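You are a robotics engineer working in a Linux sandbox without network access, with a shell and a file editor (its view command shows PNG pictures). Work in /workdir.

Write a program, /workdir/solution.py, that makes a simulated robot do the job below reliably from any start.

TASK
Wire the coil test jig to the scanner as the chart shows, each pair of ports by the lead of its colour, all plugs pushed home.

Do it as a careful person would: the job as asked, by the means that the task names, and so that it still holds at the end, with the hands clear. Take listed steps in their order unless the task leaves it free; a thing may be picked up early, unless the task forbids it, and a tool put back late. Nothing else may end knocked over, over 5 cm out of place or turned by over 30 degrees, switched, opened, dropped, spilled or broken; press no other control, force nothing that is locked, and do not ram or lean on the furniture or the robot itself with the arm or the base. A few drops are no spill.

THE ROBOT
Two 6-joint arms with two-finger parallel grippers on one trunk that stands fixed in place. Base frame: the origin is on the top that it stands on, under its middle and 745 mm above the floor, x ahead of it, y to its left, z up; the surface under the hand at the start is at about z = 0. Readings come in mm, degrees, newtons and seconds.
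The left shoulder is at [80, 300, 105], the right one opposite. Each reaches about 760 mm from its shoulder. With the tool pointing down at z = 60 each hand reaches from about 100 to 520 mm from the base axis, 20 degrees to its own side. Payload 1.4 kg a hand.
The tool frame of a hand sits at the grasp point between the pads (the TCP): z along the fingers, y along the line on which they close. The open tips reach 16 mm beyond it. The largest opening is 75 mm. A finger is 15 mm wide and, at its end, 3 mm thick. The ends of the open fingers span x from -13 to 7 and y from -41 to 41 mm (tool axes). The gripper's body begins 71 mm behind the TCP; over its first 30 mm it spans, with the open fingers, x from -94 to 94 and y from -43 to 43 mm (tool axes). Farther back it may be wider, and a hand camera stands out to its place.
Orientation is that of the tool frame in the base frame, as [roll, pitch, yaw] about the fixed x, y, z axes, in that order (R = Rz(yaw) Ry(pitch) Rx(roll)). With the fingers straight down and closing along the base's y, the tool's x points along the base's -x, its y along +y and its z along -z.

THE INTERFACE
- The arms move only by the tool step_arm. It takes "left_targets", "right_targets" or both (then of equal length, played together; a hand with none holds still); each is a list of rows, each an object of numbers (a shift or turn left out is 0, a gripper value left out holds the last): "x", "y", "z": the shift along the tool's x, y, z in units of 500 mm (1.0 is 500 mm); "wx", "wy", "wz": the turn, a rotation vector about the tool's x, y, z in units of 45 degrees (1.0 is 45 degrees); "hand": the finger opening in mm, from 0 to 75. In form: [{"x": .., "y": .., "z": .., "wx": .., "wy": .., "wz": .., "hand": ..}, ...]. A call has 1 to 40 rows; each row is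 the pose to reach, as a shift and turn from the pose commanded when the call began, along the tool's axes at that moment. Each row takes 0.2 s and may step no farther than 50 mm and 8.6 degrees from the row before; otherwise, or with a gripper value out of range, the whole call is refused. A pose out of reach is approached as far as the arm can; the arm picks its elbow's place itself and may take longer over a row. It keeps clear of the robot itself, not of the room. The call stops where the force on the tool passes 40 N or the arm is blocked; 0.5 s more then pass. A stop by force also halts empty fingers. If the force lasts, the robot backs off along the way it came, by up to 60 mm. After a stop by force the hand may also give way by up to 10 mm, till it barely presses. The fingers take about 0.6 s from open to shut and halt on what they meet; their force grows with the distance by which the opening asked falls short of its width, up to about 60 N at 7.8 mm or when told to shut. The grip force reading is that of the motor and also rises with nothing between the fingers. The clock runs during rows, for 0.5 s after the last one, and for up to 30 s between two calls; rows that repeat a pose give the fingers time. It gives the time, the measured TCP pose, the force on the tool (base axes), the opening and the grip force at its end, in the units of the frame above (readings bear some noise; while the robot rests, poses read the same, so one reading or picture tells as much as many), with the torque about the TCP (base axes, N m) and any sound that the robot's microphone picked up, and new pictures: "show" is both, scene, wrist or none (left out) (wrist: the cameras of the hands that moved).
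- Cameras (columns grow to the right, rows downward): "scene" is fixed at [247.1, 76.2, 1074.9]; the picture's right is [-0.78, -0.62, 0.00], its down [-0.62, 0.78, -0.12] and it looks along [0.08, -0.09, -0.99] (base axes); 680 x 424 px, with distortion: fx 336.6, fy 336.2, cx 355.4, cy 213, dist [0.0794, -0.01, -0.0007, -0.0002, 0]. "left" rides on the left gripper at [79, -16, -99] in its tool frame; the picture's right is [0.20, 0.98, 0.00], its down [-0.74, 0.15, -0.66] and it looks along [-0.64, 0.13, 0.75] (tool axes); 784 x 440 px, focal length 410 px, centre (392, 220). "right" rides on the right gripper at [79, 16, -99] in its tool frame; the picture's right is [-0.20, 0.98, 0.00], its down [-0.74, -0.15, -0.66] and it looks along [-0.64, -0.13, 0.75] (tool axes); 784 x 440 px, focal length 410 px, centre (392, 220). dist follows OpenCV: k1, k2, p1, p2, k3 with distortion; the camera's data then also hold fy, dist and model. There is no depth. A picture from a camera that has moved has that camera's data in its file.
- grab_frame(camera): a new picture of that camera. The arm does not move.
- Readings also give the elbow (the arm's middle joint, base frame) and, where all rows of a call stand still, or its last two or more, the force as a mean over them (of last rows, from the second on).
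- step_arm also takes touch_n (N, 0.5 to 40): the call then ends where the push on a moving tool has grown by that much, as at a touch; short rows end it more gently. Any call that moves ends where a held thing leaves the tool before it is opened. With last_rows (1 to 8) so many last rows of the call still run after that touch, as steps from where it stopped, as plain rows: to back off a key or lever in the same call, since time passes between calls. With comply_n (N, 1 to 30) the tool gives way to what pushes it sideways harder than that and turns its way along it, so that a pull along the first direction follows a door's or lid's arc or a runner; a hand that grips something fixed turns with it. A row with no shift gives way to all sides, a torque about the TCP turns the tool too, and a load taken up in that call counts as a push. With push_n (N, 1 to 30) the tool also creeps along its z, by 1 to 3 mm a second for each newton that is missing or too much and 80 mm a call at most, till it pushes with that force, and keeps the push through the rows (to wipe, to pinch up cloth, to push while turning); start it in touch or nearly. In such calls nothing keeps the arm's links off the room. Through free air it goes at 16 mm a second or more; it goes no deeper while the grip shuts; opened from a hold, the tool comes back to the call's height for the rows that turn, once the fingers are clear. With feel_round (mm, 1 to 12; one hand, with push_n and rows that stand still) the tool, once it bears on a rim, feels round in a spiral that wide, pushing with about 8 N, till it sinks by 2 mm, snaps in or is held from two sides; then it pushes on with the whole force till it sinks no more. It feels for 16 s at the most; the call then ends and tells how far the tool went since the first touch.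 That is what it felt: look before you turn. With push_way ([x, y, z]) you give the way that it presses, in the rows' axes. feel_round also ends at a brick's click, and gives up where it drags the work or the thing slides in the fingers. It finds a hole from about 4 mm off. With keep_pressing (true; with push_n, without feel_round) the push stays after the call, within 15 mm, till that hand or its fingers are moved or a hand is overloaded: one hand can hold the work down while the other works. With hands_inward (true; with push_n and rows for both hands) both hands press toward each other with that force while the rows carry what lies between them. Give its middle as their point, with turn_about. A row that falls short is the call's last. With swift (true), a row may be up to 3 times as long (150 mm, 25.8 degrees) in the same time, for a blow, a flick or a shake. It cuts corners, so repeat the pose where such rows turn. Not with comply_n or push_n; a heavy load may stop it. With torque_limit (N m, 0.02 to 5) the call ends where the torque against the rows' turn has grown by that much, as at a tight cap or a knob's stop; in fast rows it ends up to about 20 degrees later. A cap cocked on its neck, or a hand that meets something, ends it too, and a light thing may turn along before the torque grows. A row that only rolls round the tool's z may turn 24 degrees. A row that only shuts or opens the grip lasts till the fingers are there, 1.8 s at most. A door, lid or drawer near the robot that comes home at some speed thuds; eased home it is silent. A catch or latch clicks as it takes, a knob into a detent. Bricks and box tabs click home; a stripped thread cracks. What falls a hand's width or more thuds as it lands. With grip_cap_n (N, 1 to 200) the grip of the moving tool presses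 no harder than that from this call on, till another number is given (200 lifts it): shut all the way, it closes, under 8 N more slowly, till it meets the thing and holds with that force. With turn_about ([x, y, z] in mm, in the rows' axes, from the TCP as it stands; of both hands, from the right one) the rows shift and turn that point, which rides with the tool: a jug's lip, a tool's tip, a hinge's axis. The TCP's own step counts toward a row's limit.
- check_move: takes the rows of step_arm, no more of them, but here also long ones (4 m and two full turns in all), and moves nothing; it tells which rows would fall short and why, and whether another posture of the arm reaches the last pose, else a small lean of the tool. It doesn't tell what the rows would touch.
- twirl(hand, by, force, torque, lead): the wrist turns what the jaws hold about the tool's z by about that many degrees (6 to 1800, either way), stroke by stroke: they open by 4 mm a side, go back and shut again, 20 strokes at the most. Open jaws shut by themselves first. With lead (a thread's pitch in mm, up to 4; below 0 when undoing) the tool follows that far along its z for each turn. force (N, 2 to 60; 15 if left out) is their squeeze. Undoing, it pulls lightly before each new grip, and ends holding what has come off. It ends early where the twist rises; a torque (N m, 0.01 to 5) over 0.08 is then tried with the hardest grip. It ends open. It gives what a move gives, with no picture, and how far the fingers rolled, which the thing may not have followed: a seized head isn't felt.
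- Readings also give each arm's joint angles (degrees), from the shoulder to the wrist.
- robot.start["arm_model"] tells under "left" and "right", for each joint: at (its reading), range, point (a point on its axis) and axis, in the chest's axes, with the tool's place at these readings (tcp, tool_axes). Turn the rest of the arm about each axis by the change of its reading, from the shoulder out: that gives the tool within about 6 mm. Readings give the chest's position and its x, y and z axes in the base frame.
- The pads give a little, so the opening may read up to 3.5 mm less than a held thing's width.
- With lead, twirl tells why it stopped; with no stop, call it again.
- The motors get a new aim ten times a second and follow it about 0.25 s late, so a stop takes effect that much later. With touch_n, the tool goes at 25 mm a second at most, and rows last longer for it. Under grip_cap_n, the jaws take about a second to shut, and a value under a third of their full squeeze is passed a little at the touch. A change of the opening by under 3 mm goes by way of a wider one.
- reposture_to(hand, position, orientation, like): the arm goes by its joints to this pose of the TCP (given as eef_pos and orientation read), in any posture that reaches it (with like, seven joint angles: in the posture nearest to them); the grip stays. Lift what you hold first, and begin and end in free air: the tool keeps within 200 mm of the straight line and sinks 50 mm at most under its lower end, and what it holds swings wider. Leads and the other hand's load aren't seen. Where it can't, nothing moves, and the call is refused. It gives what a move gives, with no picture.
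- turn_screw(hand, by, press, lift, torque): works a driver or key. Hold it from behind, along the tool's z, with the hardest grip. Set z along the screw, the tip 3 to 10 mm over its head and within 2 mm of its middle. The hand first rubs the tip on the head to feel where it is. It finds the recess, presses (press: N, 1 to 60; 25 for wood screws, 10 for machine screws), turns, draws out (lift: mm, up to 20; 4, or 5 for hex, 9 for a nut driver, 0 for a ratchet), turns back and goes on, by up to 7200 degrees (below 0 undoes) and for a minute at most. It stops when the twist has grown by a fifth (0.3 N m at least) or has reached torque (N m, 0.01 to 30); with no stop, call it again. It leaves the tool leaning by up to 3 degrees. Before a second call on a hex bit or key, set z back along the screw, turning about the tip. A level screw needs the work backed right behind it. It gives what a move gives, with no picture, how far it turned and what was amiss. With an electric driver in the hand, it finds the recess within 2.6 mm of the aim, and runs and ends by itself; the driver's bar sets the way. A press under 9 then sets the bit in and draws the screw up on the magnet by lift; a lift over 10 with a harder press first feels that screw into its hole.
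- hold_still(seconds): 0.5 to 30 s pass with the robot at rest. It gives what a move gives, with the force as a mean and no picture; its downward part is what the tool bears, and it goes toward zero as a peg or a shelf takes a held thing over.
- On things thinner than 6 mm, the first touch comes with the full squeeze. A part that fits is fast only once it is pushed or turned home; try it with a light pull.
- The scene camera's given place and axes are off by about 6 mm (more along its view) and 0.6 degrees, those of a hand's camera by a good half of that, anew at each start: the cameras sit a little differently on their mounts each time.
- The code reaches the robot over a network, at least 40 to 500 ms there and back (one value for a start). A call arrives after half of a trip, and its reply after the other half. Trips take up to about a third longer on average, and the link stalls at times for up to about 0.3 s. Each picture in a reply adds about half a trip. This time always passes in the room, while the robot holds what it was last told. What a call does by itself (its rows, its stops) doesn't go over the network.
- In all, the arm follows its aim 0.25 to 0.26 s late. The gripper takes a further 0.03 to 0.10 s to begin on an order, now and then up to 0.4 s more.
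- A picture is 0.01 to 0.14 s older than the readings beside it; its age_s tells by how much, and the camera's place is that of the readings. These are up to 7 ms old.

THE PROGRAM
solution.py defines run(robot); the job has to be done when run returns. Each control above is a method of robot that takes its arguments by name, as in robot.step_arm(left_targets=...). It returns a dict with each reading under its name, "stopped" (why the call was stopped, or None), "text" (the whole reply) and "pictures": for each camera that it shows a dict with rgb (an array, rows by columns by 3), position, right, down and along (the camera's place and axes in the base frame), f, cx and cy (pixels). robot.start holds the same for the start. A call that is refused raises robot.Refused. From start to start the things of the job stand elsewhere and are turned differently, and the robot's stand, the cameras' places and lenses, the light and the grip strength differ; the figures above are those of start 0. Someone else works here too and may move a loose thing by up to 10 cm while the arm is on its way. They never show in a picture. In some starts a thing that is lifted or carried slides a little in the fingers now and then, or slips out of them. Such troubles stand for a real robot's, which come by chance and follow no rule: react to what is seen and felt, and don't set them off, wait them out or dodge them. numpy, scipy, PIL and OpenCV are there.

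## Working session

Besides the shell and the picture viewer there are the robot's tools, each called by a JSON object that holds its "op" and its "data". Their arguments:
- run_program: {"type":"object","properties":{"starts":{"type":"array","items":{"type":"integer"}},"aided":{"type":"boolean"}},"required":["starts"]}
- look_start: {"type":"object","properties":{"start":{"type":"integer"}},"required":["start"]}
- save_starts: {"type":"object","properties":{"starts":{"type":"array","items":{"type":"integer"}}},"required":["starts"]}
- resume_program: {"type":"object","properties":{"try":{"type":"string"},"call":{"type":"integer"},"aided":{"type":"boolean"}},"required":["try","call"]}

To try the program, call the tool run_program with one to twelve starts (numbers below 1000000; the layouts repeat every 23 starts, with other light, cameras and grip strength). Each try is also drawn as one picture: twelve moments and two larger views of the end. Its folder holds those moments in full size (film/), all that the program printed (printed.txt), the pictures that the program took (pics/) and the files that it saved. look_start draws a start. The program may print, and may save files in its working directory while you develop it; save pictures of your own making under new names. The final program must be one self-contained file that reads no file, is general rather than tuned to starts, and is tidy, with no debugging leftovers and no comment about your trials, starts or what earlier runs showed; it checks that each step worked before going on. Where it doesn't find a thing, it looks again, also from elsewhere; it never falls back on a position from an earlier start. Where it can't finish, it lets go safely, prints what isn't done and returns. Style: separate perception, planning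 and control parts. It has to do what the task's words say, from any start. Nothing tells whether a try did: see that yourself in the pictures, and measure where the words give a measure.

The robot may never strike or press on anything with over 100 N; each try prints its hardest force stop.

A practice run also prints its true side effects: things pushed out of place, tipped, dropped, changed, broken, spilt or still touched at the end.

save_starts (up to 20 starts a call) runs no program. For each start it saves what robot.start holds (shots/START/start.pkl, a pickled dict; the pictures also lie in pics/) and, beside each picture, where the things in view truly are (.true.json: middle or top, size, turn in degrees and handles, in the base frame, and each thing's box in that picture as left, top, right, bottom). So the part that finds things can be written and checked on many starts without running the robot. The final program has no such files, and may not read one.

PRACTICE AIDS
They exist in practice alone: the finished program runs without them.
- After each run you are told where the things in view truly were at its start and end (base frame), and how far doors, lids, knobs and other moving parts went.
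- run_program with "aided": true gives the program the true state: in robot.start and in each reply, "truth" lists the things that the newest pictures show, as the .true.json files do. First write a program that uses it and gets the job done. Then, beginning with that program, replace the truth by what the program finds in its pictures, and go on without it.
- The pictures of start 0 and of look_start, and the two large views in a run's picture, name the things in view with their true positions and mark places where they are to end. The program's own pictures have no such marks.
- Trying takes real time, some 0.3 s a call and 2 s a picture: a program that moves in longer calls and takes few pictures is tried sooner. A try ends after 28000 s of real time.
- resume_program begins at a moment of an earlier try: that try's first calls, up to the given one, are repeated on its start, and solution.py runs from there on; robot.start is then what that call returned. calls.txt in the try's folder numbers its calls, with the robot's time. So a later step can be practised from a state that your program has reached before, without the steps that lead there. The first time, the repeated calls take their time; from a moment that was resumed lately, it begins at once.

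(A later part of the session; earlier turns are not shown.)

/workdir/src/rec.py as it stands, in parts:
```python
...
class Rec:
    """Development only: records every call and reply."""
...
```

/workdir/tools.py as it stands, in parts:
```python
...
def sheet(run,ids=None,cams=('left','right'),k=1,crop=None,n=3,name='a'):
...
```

View /workdir/v/a.png

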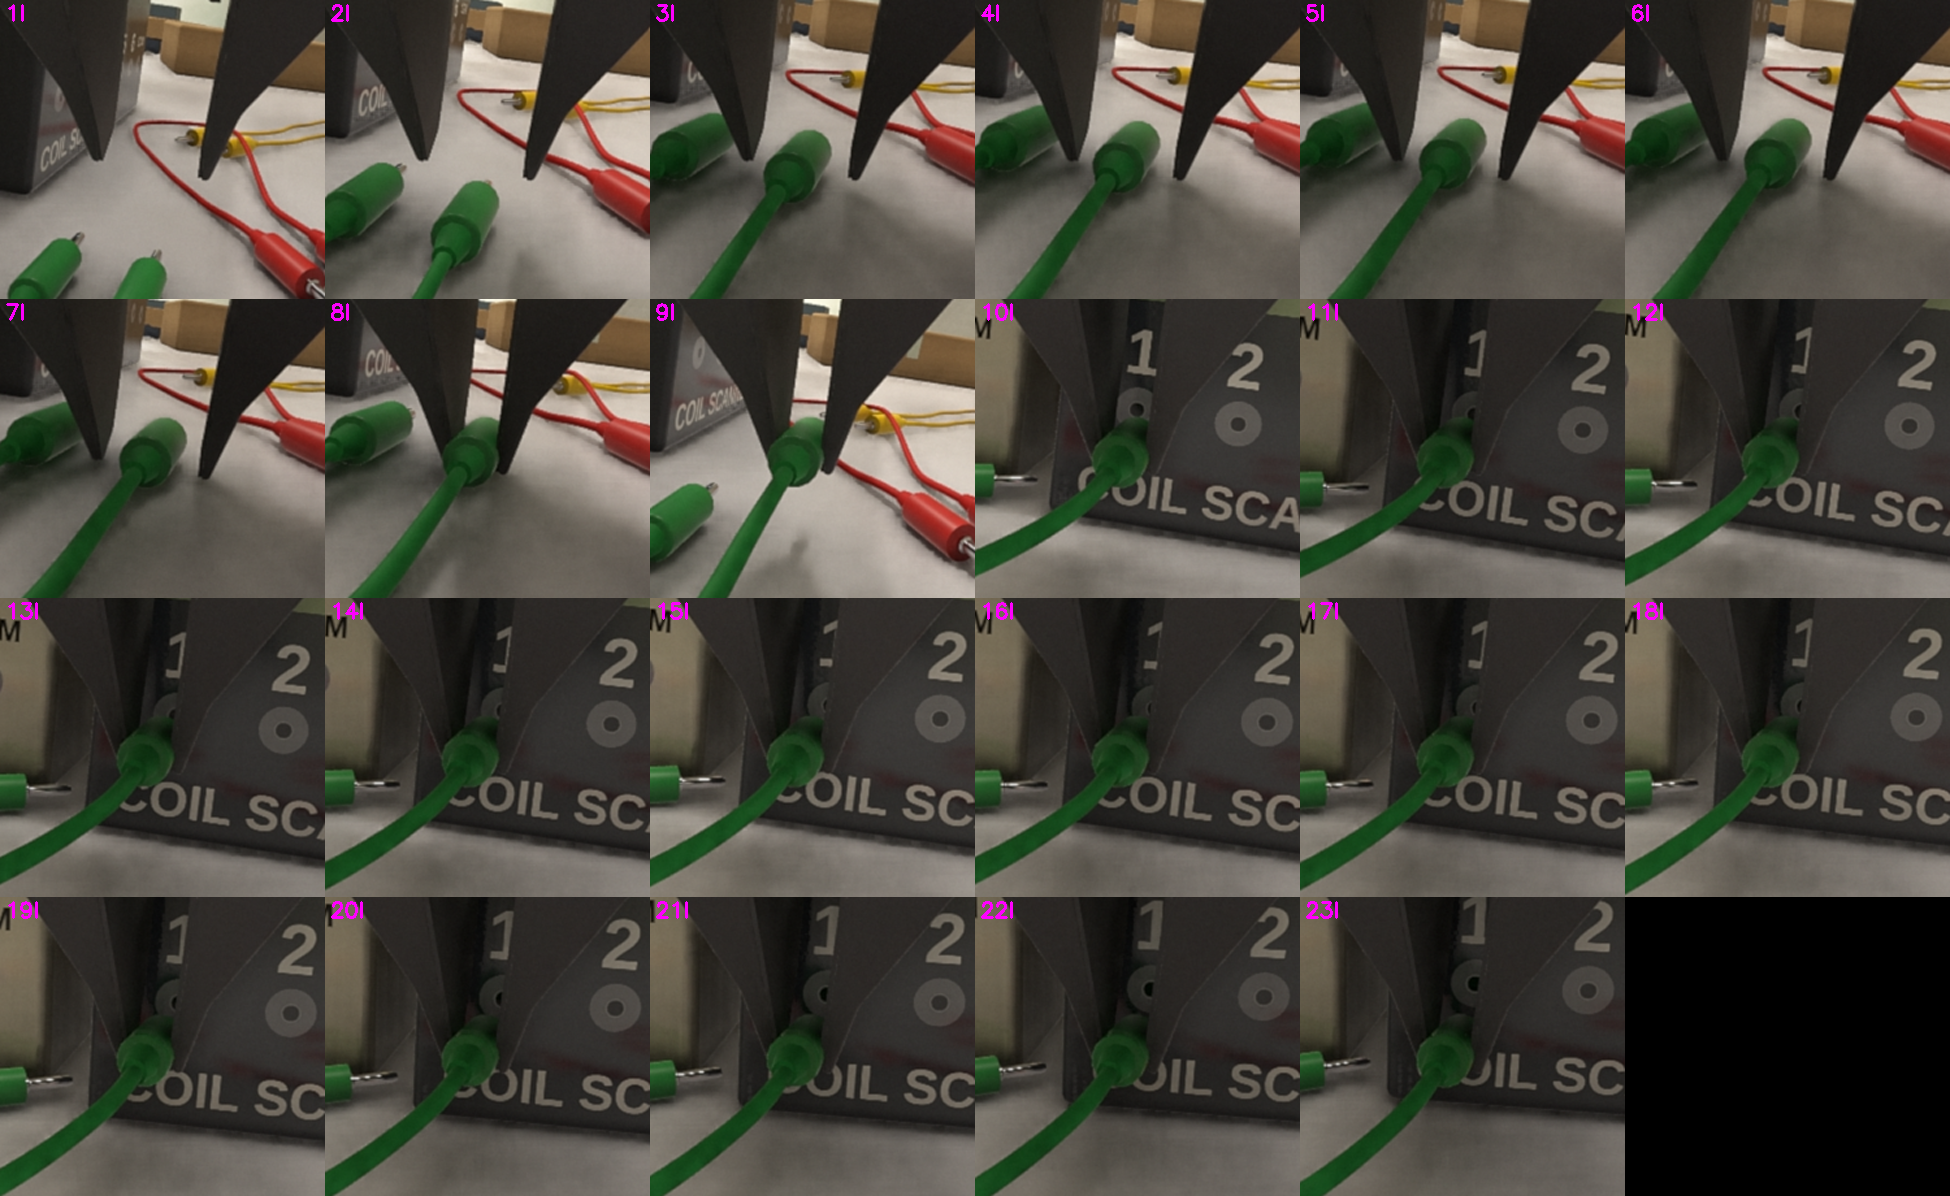

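```bash
cd /workdir; ls; ls runs; cat src/kin.py; cat src/arm0.py; cat src/rec.py; cat tools.py; cat solution.py
```

```text
base0.py
cams4.pkl
g0.py
g1.py
g2.py
g3.py
g4.py
k0.py
pics
runs
shots
solution.py
src
start0
tools.py
v
003_start0
004_start1
005_start4
006_start4
007_start4
008_start4
009_start4
import numpy as np
import cv2
from scipy.spatial.transform import Rotation as Rot

HANDS = ("left", "right")
UP = np.array([0.0, 0.0, 1.0])


def unit(v):
    v = np.asarray(v, float)
    return v / np.linalg.norm(v)


def rot(vector_deg):
    return Rot.from_rotvec(vector_deg, degrees=True).as_matrix()


def rotvec(matrix):
    return Rot.from_matrix(matrix).as_rotvec(degrees=True)


class Pose:
    """A rigid frame: origin p (mm) and axes R (columns)."""

    def __init__(self, p=(0, 0, 0), R=None):
        self.p = np.array(p, float)
        self.R = np.eye(3) if R is None else np.array(R, float)

    def __matmul__(self, other):
        return Pose(self.p + self.R @ other.p, self.R @ other.R)

    def __call__(self, points):
        return np.asarray(points, float) @ self.R.T + self.p

    def inv(self):
        return Pose(-self.R.T @ self.p, self.R.T)

    def shifted(self, by):
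        return Pose(self.p + by, self.R)

    def towards(self, other, share):
        return Pose(self.p + share * (other.p - self.p), self.R @ rot(share * rotvec(self.R.T @ other.R)))


def tool_axes(yaw, tilt, roll=0.0):
    return Rot.from_euler("ZXY", [yaw, roll, 180 - tilt], degrees=True).as_matrix()


class Chain:
    """Kinematics of one arm, from the model that the robot reports."""

    def __init__(self, model, chest):
        self.used = [j for j, axis in enumerate(model["axis"]) if np.any(axis)]
        pick = lambda key: np.array(model[key], float)[self.used]
        self.at, self.limits = pick("at"), pick("range")
        self.axes = np.array([unit(a) for a in pick("axis")])
        self.points = pick("point") + chest
        self.tool = Pose(np.add(model["tcp"], chest), Rot.from_matrix(np.transpose(model["tool_axes"])).as_matrix())

    def frames(self, q):
        """The tool's pose, and each joint's axis and a point on it."""
        turns = rot(self.axes * (q - self.at)[:, None])
        R, p = np.eye(3), np.zeros(3)
        axes, points = np.empty((6, 3)), np.empty((6, 3))
        for j in range(6):
            axes[j], points[j] = R @ self.axes[j], R @ self.points[j] + p
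            R = R @ turns[j]
            p = points[j] - R @ self.points[j]
        return Pose(p, R) @ self.tool, axes, points

    def forward(self, q):
        return self.frames(q)[0]

    def inverse(self, pose, seed):
        """Joint angles for a pose, or None where the arm cannot take it."""
        q = np.array(seed, float)
        for _ in range(40):
            now, axes, points = self.frames(q)
            miss = np.r_[pose.p - now.p, 3 * rotvec(pose.R @ now.R.T)]
            if np.abs(miss).max() < 0.01:
                return q
            J = np.vstack([np.radians(np.cross(axes, now.p - points)).T, 3 * axes.T])
            step = np.linalg.solve(J.T @ J + 1e-3 * np.eye(6), J.T @ miss)
            q += step / max(1.0, np.abs(step).max() / 20)
        return None

    def margin(self, q):
        return -np.inf if q is None else min((q - self.limits[:, 0]).min(), (self.limits[:, 1] - q).min())
from kin import *
class Arm:
    def __init__(self, robot, hand):
        self.robot, self.hand = robot, hand
        self.chain = Chain(robot.start["arm_model"][hand], np.array(robot.start["chest position"]))
        self.play = np.array([0.5, 1.05, 1.15, 1.1, 0.8, 0.7])
        self.note(robot.start)
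        self.command = self.pose
    def note(self, reply):
        self.reply = reply
        self.pose = Pose(reply[self.hand + "_eef_pos"], Rot.from_euler("xyz", reply[self.hand + "_orientation"], degrees=True).as_matrix())
        rough = np.array(reply[self.hand + "_joint angles"])[self.chain.used]
        q = self.chain.inverse(self.pose, rough)
        self.q = rough if q is None else q
        self.width = reply[self.hand + "_grip_width"]
        self.force = np.array(reply[self.hand + "_contact_force"])
    def send(self, poses, opening=None, **options):
        rows = []
        for pose in poses:
            step = self.command.inv() @ pose
            row = dict(zip(("x", "y", "z", "wx", "wy", "wz"), np.r_[step.p / 500, rotvec(step.R) / 45].tolist()))
            if opening is not None: row["hand"] = float(opening)
            rows.append(row)
        reply = self.robot.step_arm(**{self.hand + "_targets": rows}, **options)
        self.command = poses[-1]
        self.note(reply)
        return reply
    def sync(self):
        self.note(self.robot.reposture_to(hand=self.hand, position=self.pose.p.tolist(), orientation=Rot.from_matrix(self.pose.R).as_euler('xyz',degrees=True).tolist()) if not setattr(self,'command',self.pose) else None)
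    def move(self, *goals, opening=None, pace=30, rest=1, **options):
        way, last = [], self.pose
        for goal in goals:
            n = int(np.ceil(max(np.linalg.norm(goal.p - last.p) / pace, np.linalg.norm(rotvec(last.R.T @ goal.R)) / 6, 1e-3)))
            way += [last.towards(goal, (i + 1) / n) for i in range(n)]
            last = goal
        q, aims = self.q, []
        for pose in way:
            nq = self.chain.inverse(pose, q)
            assert self.chain.margin(nq)>0, ('unreachable',pose.p,nq)
            lead = self.play * np.clip((nq - q) / 0.1, -1, 1)
            aims.append(self.chain.forward(nq + lead)); q = nq
        out=[]; last=self.command
        for a in aims:
            n = int(np.ceil(max(np.linalg.norm(a.p - last.p) / 48, np.linalg.norm(rotvec(last.R.T @ a.R)) / 8.4, 1e-3)))
            out += [last.towards(a,(i+1)/n) for i in range(n)]; last=a
        r = self.send(out + [out[-1]] * rest, opening, **options)
        print(self.hand, r['clock'], 'goal',goal.p.round(1),'err', (self.pose.p - goal.p).round(1), rotvec(self.pose.R @ goal.R.T).round(1), 'dq',(self.q-q).round(2),'F', self.force, 'w',self.width, r['stopped'])
        return r
def true_pose(a): return a.chain.forward(a.q+a.off)
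def tmove(a,*goals,**k):
    gs=[];q=a.q
    for g in goals:
        q=a.chain.inverse(g,q+a.off)-a.off; gs.append(a.chain.forward(q))
    return a.move(*gs,**k)
def at(point,yaw,tilt,tool=(0,0,9),roll=0):
    R=tool_axes(yaw,tilt,roll); return Pose(np.array(point)-R@np.array(tool,float),R)
def show(a,r):
    t=true_pose(a); print('   tip',t([0,0,16]).round(1),'F',a.force,'w',a.width,r[a.hand+'_grip_force'],r['stopped'],[l for l in r['text'].split('\n') if not l.startswith(('left_','right_','chest','clock'))])
import pickle, numpy as np
np.set_printoptions(suppress=True,linewidth=200)
class Rec:
    """Development only: records every call and reply."""
    def __init__(s,robot):
        s._r=robot; s.start=robot.start; s.Refused=robot.Refused; s.f=open('log.pkl','wb'); s.n=0; s.put('start',{},robot.start)
    def put(s,name,k,o):
        import cv2
        o=dict(o)
        if o.get('pictures'): o['pictures']={c:{**p,'rgb':cv2.imencode('.png',p['rgb'])[1]} for c,p in o['pictures'].items()}
        pickle.dump((name,k,o),s.f); s.f.flush(); s.n+=1
    def __getattr__(s,name):
        def call(**k):
            o=getattr(s._r,name)(**k); s.put(name,k,o); return o
        return call
def read(run):
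    import cv2
    f=open(f'/workdir/runs/{run}/log.pkl','rb'); L=[]
    while True:
        try: n,k,o=pickle.load(f)
        except Exception: return L
        for p in (o.get('pictures') or {}).values(): p['rgb']=cv2.imdecode(p['rgb'],-1)
        L.append((n,k,o))
import pickle, json, numpy as np, cv2
def load(s): return pickle.load(open(f'/workdir/shots/{s}/start.pkl','rb'))
def truth(s): return json.load(open(f'/workdir/shots/{s}/pics/000_scene.true.json'))['things']
def save(name,rgb): cv2.imwrite(f'/workdir/v/{name}.png',np.ascontiguousarray(rgb[...,::-1]))
def grid(ims,n):
    h=max(i.shape[0] for i in ims); w=max(i.shape[1] for i in ims)
    rows=(len(ims)+n-1)//n
    out=np.zeros((rows*h,n*w,3),np.uint8)
    for k,i in enumerate(ims):
        out[k//n*h:k//n*h+i.shape[0],k%n*w:k%n*w+i.shape[1]]=i
    return out
def pic(run,n,c):
    im=cv2.imread(f'/workdir/runs/{run}/pics/{n:03d}_{c}.png')[...,::-1]
    return im if c=='scene' else im[::-1,::-1]
def zoom(im,x0,y0,x1,y1,k): return cv2.resize(np.ascontiguousarray(im[y0:y1,x0:x1]),None,fx=k,fy=k,interpolation=cv2.INTER_CUBIC)
def gam(im,g=0.6): return (255*(im/255.)**g).astype(np.uint8)
import sys; sys.path.insert(0,'/workdir/src')
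from rec import read
def sheet(run,ids=None,cams=('left','right'),k=1,crop=None,n=3,name='a'):
    L=read(run); ims=[]
    for i,(nm,kw,o) in enumerate(L):
        if ids is not None and i not in ids: continue
        for c,p in (o.get('pictures') or {}).items():
            if c in cams and (i or ids):
                im=p['rgb'] if c=='scene' else p['rgb'][::-1,::-1]
                if crop: im=im[crop[1]:crop[3],crop[0]:crop[2]]
                im=cv2.resize(np.ascontiguousarray(im),None,fx=k,fy=k,interpolation=cv2.INTER_AREA if k<1 else cv2.INTER_CUBIC); cv2.putText(im,f'{i}{c[0]}',(5,20),0,.7,(255,0,255),2); ims.append(im)
    save(name,grid(ims,n))
import sys; sys.path.insert(0,'/workdir/src')
from arm0 import *
from rec import Rec
def tp(r): return max((t for t in r['truth'] if t['name']=='green plug'),key=lambda t:t['centre'][2])
def plug(r): return np.array(tp(r)['centre'])
def info(r):
    t=tp(r); print('   TRUE',t['centre'],t['yaw'],t['tilt'],t['foot_top_z'],[t['centre'] for t in r['truth'] if 'scanner' in t['name']],r['left_orientation'],r['left_torque'])
toe=(7,0,15)
def run(robot):
    robot=Rec(robot)
    a=Arm(robot,'left'); a.off=np.array([-0.84,0.44,-0.34,1.54,0.52,-0.88])
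    tmove(a,at((330,250,150),-20,25),at((384,160,50),-90,42,toe),opening=24,show='wrist')
    for z in (20,6):
        r=tmove(a,at((384,147,z),-90,42,toe),show='wrist',pace=10); show(a,r)
    for k in range(4):
        r=a.send([a.command.shifted([0,0,-3])]*3,show='wrist'); show(a,r)
    r=a.send([a.command.shifted([0,0,4])]*4,opening=0,show='wrist'); show(a,r)
    r=a.send([a.command.shifted([0,0,10*i]) for i in range(1,6)],show='both'); show(a,r); info(r)
    r=tmove(a,at((330,120,60),-45,42,toe),at((400,44,36),0,42,toe),show='both'); info(r)
    for off in ([0,0,0],):
        for k in range(4):
            e=np.array([413,44,40])+off-plug(r)
            if abs(e).max()<.6: break
            r=a.move(a.pose.shifted(e),show='wrist'); info(r)
        for k in range(9):
            r=a.move(a.pose.shifted([4,0,0]),show='wrist',pace=2) if k==0 else a.send([a.command.shifted([2.5*i,0,0]) for i in (1,2,2)],show='wrist'); show(a,r); info(r)
```

View /workdir/start0/pics/000_scene.png

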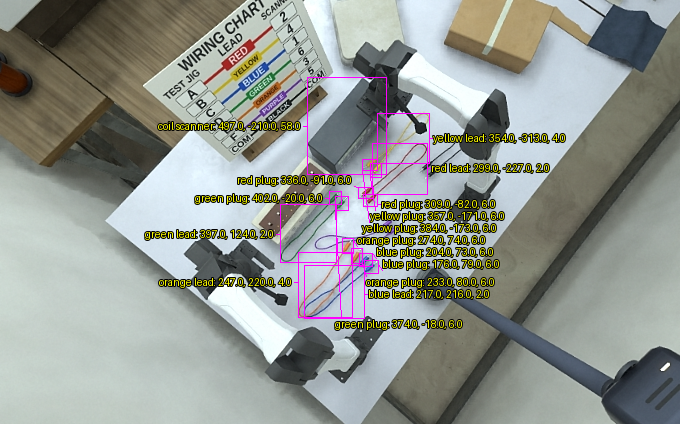

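```bash
cd /workdir; cat runs/009_start4/calls.txt; cat runs/009_start4/printed.txt; ls runs/009_start4; python3 -c "
from tools import *
sheet('009_start4',[2,3,9,10,11,12,16,20],k=0.6,n=3)"
```

```text
1 4.6 s step_arm
2 6.8 s step_arm
3 8.6 s step_arm
4 10.3 s step_arm
5 12.1 s step_arm
6 13.8 s step_arm
7 15.7 s step_arm
8 17.6 s step_arm
9 19.8 s step_arm
10 24.6 s step_arm
11 26.4 s step_arm
12 28.0 s step_arm
13 29.6 s step_arm
14 31.1 s step_arm
15 32.9 s step_arm
16 34.7 s step_arm
17 36.5 s step_arm
18 38.6 s step_arm
19 40.4 s step_arm
20 42.2 s step_arm
21 44.0 s step_arm
22 45.8 s step_arm
23 47.5 s step_arm
left 4.6 goal [385.4 157.9  68.2] err [-2.1 -0.3 -1.7] [0.6 0.7 0.1] dq [ 0.34  0.18 -0.06  0.39  0.53  0.44] F [-4.6 -0.5 -1.2] w 24.5 None
left 6.8 goal [385.2 144.7  38.4] err [-2.4 -1.1 -1.6] [ 0.2  0.7 -0.2] dq [ 0.27  0.27 -0.07  0.43  0.02  0.09] F [0.4 0.5 2.4] w 24.5 None
   tip [381.4 140.   22.4] F [0.4 0.5 2.4] w 24.5 0.1 None ["left joints allow a turn about the tool's z of: [40.0, -200.0]"]
left 8.6 goal [385.2 144.7  24.4] err [-1.6  1.4 -2.4] [0.2 0.5 0.2] dq [-0.13  0.14  0.34 -0.04  0.06  0.07] F [ 0.4 -0.8  1.8] w 24.5 None
   tip [382.3 142.5   7.6] F [ 0.4 -0.8  1.8] w 24.5 0.1 None ["left joints allow a turn about the tool's z of: [40.0, -200.0]"]
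   tip [382.9 142.6   4.9] F [-0.4 -0.4  2.2] w 24.5 0.0 None ["left joints allow a turn about the tool's z of: [40.0, -200.0]"]
   tip [383.1 142.7   3.9] F [-0.3  0.7  3.5] w 24.5 0.4 None ["left joints allow a turn about the tool's z of: [40.0, -200.0]"]
   tip [383.1 142.7   3.8] F [-0.4  1.   5.7] w 24.7 0.0 None ["left joints allow a turn about the tool's z of: [40.0, -200.0]"]
   tip [382.9 142.3   3.5] F [0.1 1.5 7.9] w 24.7 0.6 None ["left joints allow a turn about the tool's z of: [40.0, -200.0]"]
   tip [382.6 142.2   4. ] F [-1.5  0.3  6.2] w 10.8 56.1 None ["left joints allow a turn about the tool's z of: [40.0, -200.0]"]
   tip [378.7 142.1  32. ] F [-0.9  0.4 -1.8] w 10.8 56.0 None ["left joints allow a turn about the tool's z of: [40.0, -200.0]"]
   TRUE [380.0, 138.0, 33.0] 129.0 90 [27.0, 39.0] [[497.0, -60.0, 58.0]] [-178.4, 43.1, 91.1] [-0.05, -0.05, 0.0]
left 24.6 goal [393.5  34.1  55.2] err [-2.8 -1.3 -2.2] [ 0.3  0.3 -0.8] dq [ 0.32  0.04  0.33 -0.17 -0.3  -0.48] F [-2.3  3.7 -0.9] w 10.8 None
   TRUE [402.0, 39.0, 39.0] 88.0 90 [33.0, 46.0] [[497.0, -60.0, 58.0]] [-177.6, 42.5, -179.7] [-0.05, 0.0, -0.04]
left 26.4 goal [401.7  37.8  54. ] err [ 0.9  1.4 -1.2] [0.1 0.3 0.2] dq [-0.26  0.26 -0.21  0.29 -0.1   0.04] F [-3.5  1.7 -0.1] w 10.8 None
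   TRUE [413.0, 44.0, 39.0] 96.0 90 [32.0, 46.0] [[497.0, -60.0, 58.0]] [-177.8, 42.2, -179.6] [0.0, 0.01, 0.03]
left 28.0 goal [402.6  39.2  53.8] err [-1.9  0.6 -1. ] [ 0.3  0.3 -0.1] dq [ 0.12 -0.05  0.12  0.34 -0.01 -0.01] F [-1.9  1.3 -2.2] w 10.8 None
   TRUE [411.0, 45.0, 38.0] 102.0 89 [31.0, 45.0] [[497.0, -60.0, 58.0]] [-178.2, 41.9, 180.0] [-0.07, -0.03, -0.02]
left 29.6 goal [402.7  38.8  54.8] err [-1.3  1.7 -1.1] [ 0.3  0.2 -0.1] dq [-0.04 -0.16  0.36  0.06 -0.03 -0.21] F [-3.3  1.9 -1.2] w 10.8 None
   TRUE [412.0, 45.0, 40.0] 102.0 89 [33.0, 47.0] [[497.0, -60.0, 58.0]] [-178.6, 41.7, 179.6] [-0.04, -0.05, 0.08]
left 31.1 goal [402.4  39.5  53.7] err [-1.9  0.7 -1.6] [ 0.4  0.4 -0.2] dq [ 0.1   0.06  0.09  0.38 -0.04 -0.06] F [-3.1  3.5 -1.4] w 10.8 None
   TRUE [411.0, 45.0, 38.0] 106.0 89 [31.0, 46.0] [[497.0, -60.0, 58.0]] [-179.1, 41.3, 179.1] [-0.03, -0.04, 0.03]
left 32.9 goal [404.5  40.2  52.1] err [-0.9  1.4 -1.7] [ 0.1  0.4 -0. ] dq [-0.16 -0.    0.23  0.1  -0.28 -0.04] F [-3.5  2.8 -1.3] w 10.8 None
   tip [415.2  51.7  34.9] F [-3.5  2.8 -1.3] w 10.8 55.5 None ["left joints allow a turn about the tool's z of: [160.0, -80.0]"]
   TRUE [413.0, 46.0, 37.0] 111.0 88 [29.0, 44.0] [[497.0, -60.0, 58.0]] [-179.2, 40.9, 179.0] [0.03, 0.01, 0.05]
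   tip [418.6  52.1  35.3] F [-4.9  4.   0.2] w 10.8 55.8 None ["left joints allow a turn about the tool's z of: [160.0, -80.0]"]
   TRUE [417.0, 46.0, 37.0] 111.0 88 [29.0, 44.0] [[498.0, -60.0, 58.0]] [-179.3, 40.9, 178.8] [-0.04, -0.09, 0.06]
   tip [418.8  52.4  35.4] F [-7.7  4.2  0.5] w 10.8 55.8 None ["left joints allow a turn about the tool's z of: [150.0, -80.0]"]
   TRUE [417.0, 46.0, 37.0] 118.0 87 [29.0, 45.0] [[498.0, -60.0, 58.0]] [-180.0, 40.0, 177.9] [-0.05, -0.13, 0.07]
   tip [419.2  52.8  35.4] F [-8.1  3.9  2. ] w 10.8 56.0 None ["left joints allow a turn about the tool's z of: [150.0, -80.0]"]
   TRUE [417.0, 46.0, 37.0] 120.0 87 [29.0, 45.0] [[498.0, -60.0, 58.0]] [179.3, 39.2, 177.0] [-0.01, -0.14, 0.11]
   tip [419.5  53.   34.9] F [-9.7  5.1  3. ] w 10.8 56.6 None ["left joints allow a turn about the tool's z of: [150.0, -80.0]"]
   TRUE [417.0, 46.0, 37.0] 124.0 86 [28.0, 45.0] [[498.0, -60.0, 58.0]] [179.1, 38.4, 176.4] [-0.02, -0.13, 0.06]
   tip [419.7  53.4  34. ] F [-10.2   4.3   3.8] w 10.8 55.9 None ["left joints allow a turn about the tool's z of: [150.0, -80.0]"]
   TRUE [417.0, 46.0, 36.0] 127.0 85 [27.0, 45.0] [[498.0, -60.0, 58.0]] [178.6, 37.5, 175.7] [0.0, -0.18, 0.05]
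   tip [420.2  53.1  32.9] F [-12.5   4.2   4.7] w 10.8 55.8 None ["left joints allow a turn about the tool's z of: [150.0, -80.0]"]
   TRUE [417.0, 46.0, 35.0] 130.0 84 [25.0, 45.0] [[498.0, -60.0, 58.0]] [178.3, 36.5, 175.1] [-0.01, -0.16, 0.11]
   tip [420.3  53.2  31.7] F [-13.3   3.3   4.7] w 10.8 56.0 None ["left joints allow a turn about the tool's z of: [150.0, -80.0]"]
   TRUE [417.0, 46.0, 34.0] 132.0 84 [24.0, 44.0] [[498.0, -60.0, 58.0]] [178.2, 35.7, 174.7] [0.0, -0.17, 0.1]
   tip [420.6  53.1  30.4] F [-13.8   4.5   5.6] w 10.8 56.1 None ["left joints allow a turn about the tool's z of: [150.0, -90.0]"]
   TRUE [417.0, 46.0, 33.0] 134.0 83 [22.0, 43.0] [[498.0, -60.0, 58.0]] [177.9, 34.7, 174.2] [0.0, -0.16, 0.08]
calls.txt
film
film.png
log.pkl
pics
printed.txt
solution.py
```

View /workdir/v/a.png

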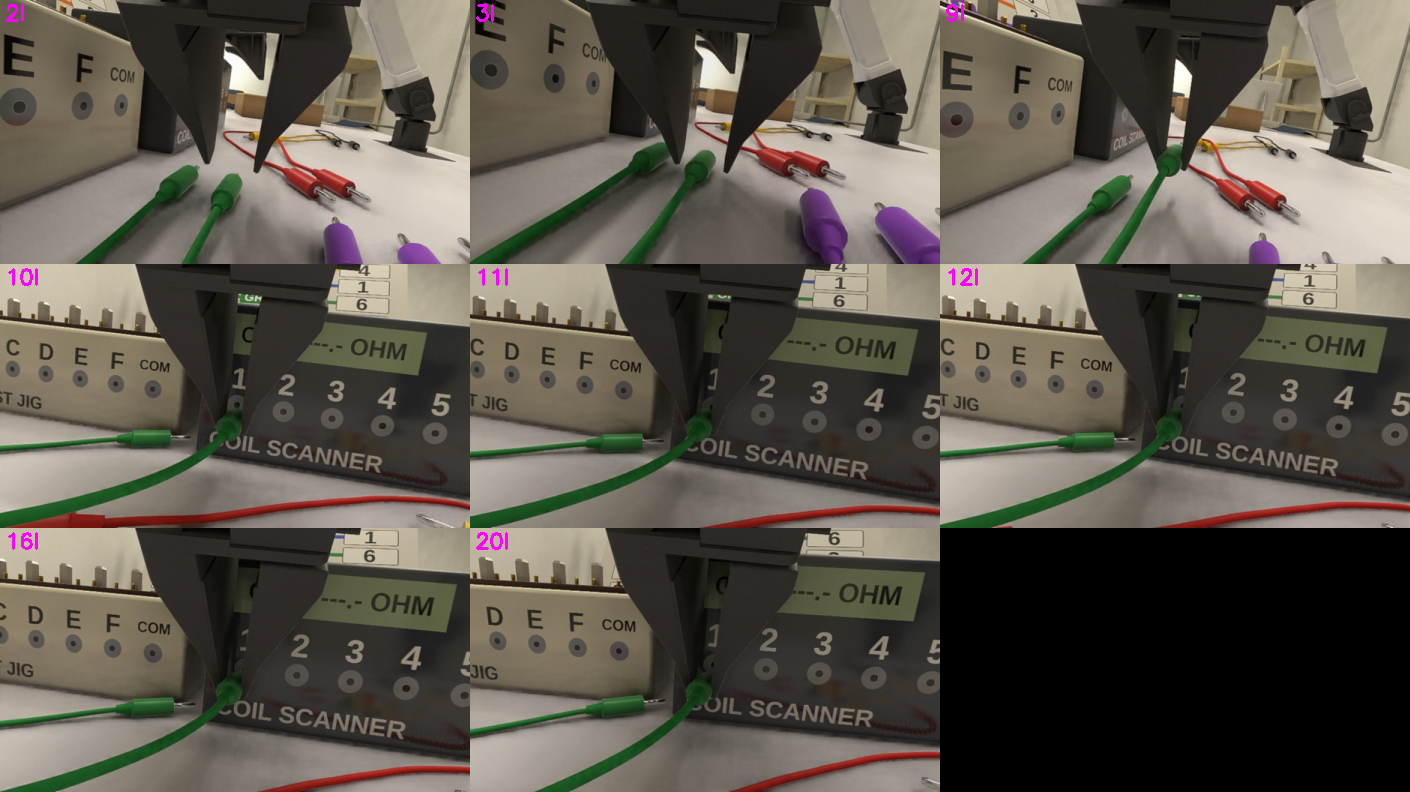

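```bash
cd /workdir; cat > solution.py <<'E'
import sys; sys.path.insert(0,'/workdir/src')
from arm0 import *
from rec import Rec
import pickle
def info(r):
    print(r['clock'],r['left_eef_pos'],r['left_orientation'],'F',r['left_contact_force'],r['left_torque'],r['left_grip_width'],r['stopped'],[l for l in r['text'].split('\n') if not l.startswith(('left_','right_','chest','clock','left joints'))])
    print('   TRUE',[(t['centre'],t['tilt'],t['foot_top_z']) for t in r.get('truth',[]) if t['name']=='green plug' or 'scanner' in t['name']])
def run(robot):
    robot=Rec(robot)
    info(robot.start)
    way=[-0.743,0,0.669]
    r=robot.step_arm(left_targets=[{}]*2,push_n=12,push_way=way,feel_round=5,show='wrist'); info(r); print(r['text'])
    r=robot.step_arm(left_targets=[{}]*10,push_n=15,push_way=way,show='wrist'); info(r)
    r=robot.step_arm(left_targets=[{}]*10,push_n=22,push_way=way,show='wrist'); info(r)
    r=robot.step_arm(left_targets=[{'hand':22}]*4,show='wrist'); info(r)
    r=robot.step_arm(left_targets=[{'x':0.743*d/500,'z':-0.669*d/500} for d in (15,30,45,60,75,90)],show='both'); info(r)
E
```

```text
(no output)
```

{"op": "resume_program", "data": {"try": "009_start4", "call": 11, "aided": true}}

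```text
start 4: the program ran to its end; ended at 56 s after 5 calls; force stops 0; side effects: none; picture: runs/010_start4/film.png
truly, at the start (base frame, mm): coil scanner middle [497.0, -60.0, 58.0], turned -90.0 degrees; red lead middle [376.0, -35.0, 5.0]; red plug middle [310.0, 89.0, 6.0], turned 38.0 degrees; red plug middle [335.0, 102.0, 6.0], turned 29.0 degrees; yellow lead middle [290.0, -196.0, 2.0]; yellow plug middle [357.0, -68.0, 6.0], turned 137.0 degrees; yellow plug middle [380.0, -84.0, 6.0], turned 144.0 degrees; blue lead middle [233.0, 267.0, 4.0]; blue plug middle [164.0, 137.0, 6.0], turned -31.0 degrees; blue plug middle [143.0, 159.0, 6.0], turned -33.0 degrees; green lead middle [404.0, 279.0, 2.0]; green plug middle [412.0, 136.0, 6.0], turned -174.0 degrees; green plug middle [384.0, 137.0, 6.0], turned -6.0 degrees; orange lead middle [247.0, 318.0, 3.0]; orange plug middle [271.0, 175.0, 6.0], turned 178.0 degrees; orange plug middle [242.0, 177.0, 6.0], turned 4.0 degrees
truly, at the end (base frame, mm): coil scanner middle [516.0, -56.0, 58.0], turned -102.0 degrees; red lead middle [376.0, -35.0, 5.0]; red plug middle [310.0, 89.0, 6.0], turned 38.0 degrees; red plug middle [335.0, 102.0, 6.0], turned 29.0 degrees; yellow lead middle [290.0, -196.0, 2.0]; yellow plug middle [357.0, -68.0, 6.0], turned 137.0 degrees; yellow plug middle [380.0, -84.0, 6.0], turned 144.0 degrees; blue lead middle [233.0, 266.0, 4.0]; blue plug middle [164.0, 137.0, 6.0], turned -31.0 degrees; blue plug middle [143.0, 159.0, 6.0], turned -34.0 degrees; green lead middle [342.0, 163.0, 7.0]; green plug middle [451.0, 102.0, 6.0], turned -150.0 degrees; green plug middle [459.0, 61.0, 6.0], turned -118.0 degrees; orange lead middle [247.0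, 315.0, 3.0]; orange plug middle [271.0, 175.0, 6.0], turned -178.0 degrees; orange plug middle [237.0, 170.0, 6.0], turned -7.0 degrees
26.4 [402.5, 39.3, 52.8] [-177.8, 42.2, -179.6] F [-3.5, 1.6, -0.4] [0.04, 0.02, 0.04] 10.8 None []
   TRUE [([497.0, -60.0, 58.0], 0, [0.0, 115.0]), ([448.0, 102.0, 6.0], 90, [-1.0, 13.0]), ([413.0, 44.0, 39.0], 90, [32.0, 46.0])]
44.8 [413.2, 40.6, 51.3] [179.1, 31.4, 173.4] F [-13.3, -0.7, -0.8] [0.14, -0.57, 0.13] 10.8 None ['the left tool went since the first touch: [3.0, 0.0, -1.6]']
   TRUE [([498.0, -60.0, 58.0], 0, [0.0, 115.0]), ([448.0, 102.0, 6.0], 90, [-1.0, 13.0]), ([418.0, 42.0, 35.0], 79, [23.0, 47.0])]
clock: 44.8
left_eef_pos: [413.2, 40.6, 51.3]
left_orientation: [179.1, 31.4, 173.4]
left_contact_force: [-13.3, -0.7, -0.8]
left_mean force: [-10.1, 2.22, 2.39]
left_torque: [0.14, -0.57, 0.13]
left_grip_width: 10.8
left_grip_force: 56.3
left_joint angles: [40.1, 22.6, 0.0, 96.4, 34.5, 107.5, 29.6]
left_elbow: [153.2, 222.0, 348.9]
right_eef_pos: [398.0, -294.5, 124.0]
right_orientation: [179.4, -0.6, 179.9]
right_contact_force: [-0.4, -1.3, 0.4]
right_mean force: [0.05, 0.12, -0.06]
right_torque: [0.01, -0.02, 0.0]
right_grip_width: 74.9
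right_grip_force: 0.0
right_joint angles: [0.6, 25.4, 0.0, 73.7, 81.5, 89.4, 0.7]
right_elbow: [193.1, -299.0, 343.0]
left joints allow a turn about the tool's z of: [150.0, -90.0]
the left tool went since the first touch: [3.0, 0.0, -1.6]
chest position: [0.1, 0.3, 105.0]
chest axes: [[1.0, 0.0, 0.0], [0.0, 1.0, 0.0], [0.0, 0.0, 1.0]]
48.0 [424.3, 44.5, 54.7] [179.5, 29.8, 173.8] F [-16.6, 2.5, -0.9] [0.03, -0.33, 0.1] 10.8 None []
   TRUE [([502.0, -58.0, 58.0], 0, [0.0, 115.0]), ([448.0, 102.0, 6.0], 90, [-1.0, 13.0]), ([428.0, 46.0, 39.0], 77, [26.0, 52.0])]
51.2 [450.4, 52.3, 62.1] [177.1, 28.3, 171.9] F [-19.4, 7.1, 3.3] [-0.23, -0.55, -0.27] 10.8 None []
   TRUE [([514.0, -56.0, 58.0], 0, [0.0, 115.0]), ([450.0, 102.0, 6.0], 90, [-1.0, 14.0]), ([454.0, 55.0, 47.0], 75, [33.0, 61.0])]
53.5 [456.0, 58.3, 64.7] [176.0, 28.8, 172.0] F [-17.4, 7.4, 2.3] [-0.4, -0.79, -0.33] 21.4 None []
   TRUE [([516.0, -56.0, 58.0], 0, [0.0, 115.0]), ([451.0, 102.0, 6.0], 90, [-2.0, 14.0]), ([459.0, 61.0, 6.0], 90, [-1.0, 14.0])]
55.9 [431.0, 42.2, 77.0] [-178.0, 41.1, 178.5] F [2.8, -2.6, 0.1] [0.03, 0.07, -0.08] 21.6 None []
   TRUE [([516.0, -56.0, 58.0], 0, [0.0, 115.0]), ([451.0, 102.0, 6.0], 90, [-2.0, 14.0]), ([459.0, 61.0, 6.0], 90, [-1.0, 14.0])]
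```

```bash
cd /workdir; python3 -c "
from tools import *
sheet('010_start4',[0,1,2,3,4,5],cams=('left',),k=0.8,n=2)"
```

```text
(no output)
```

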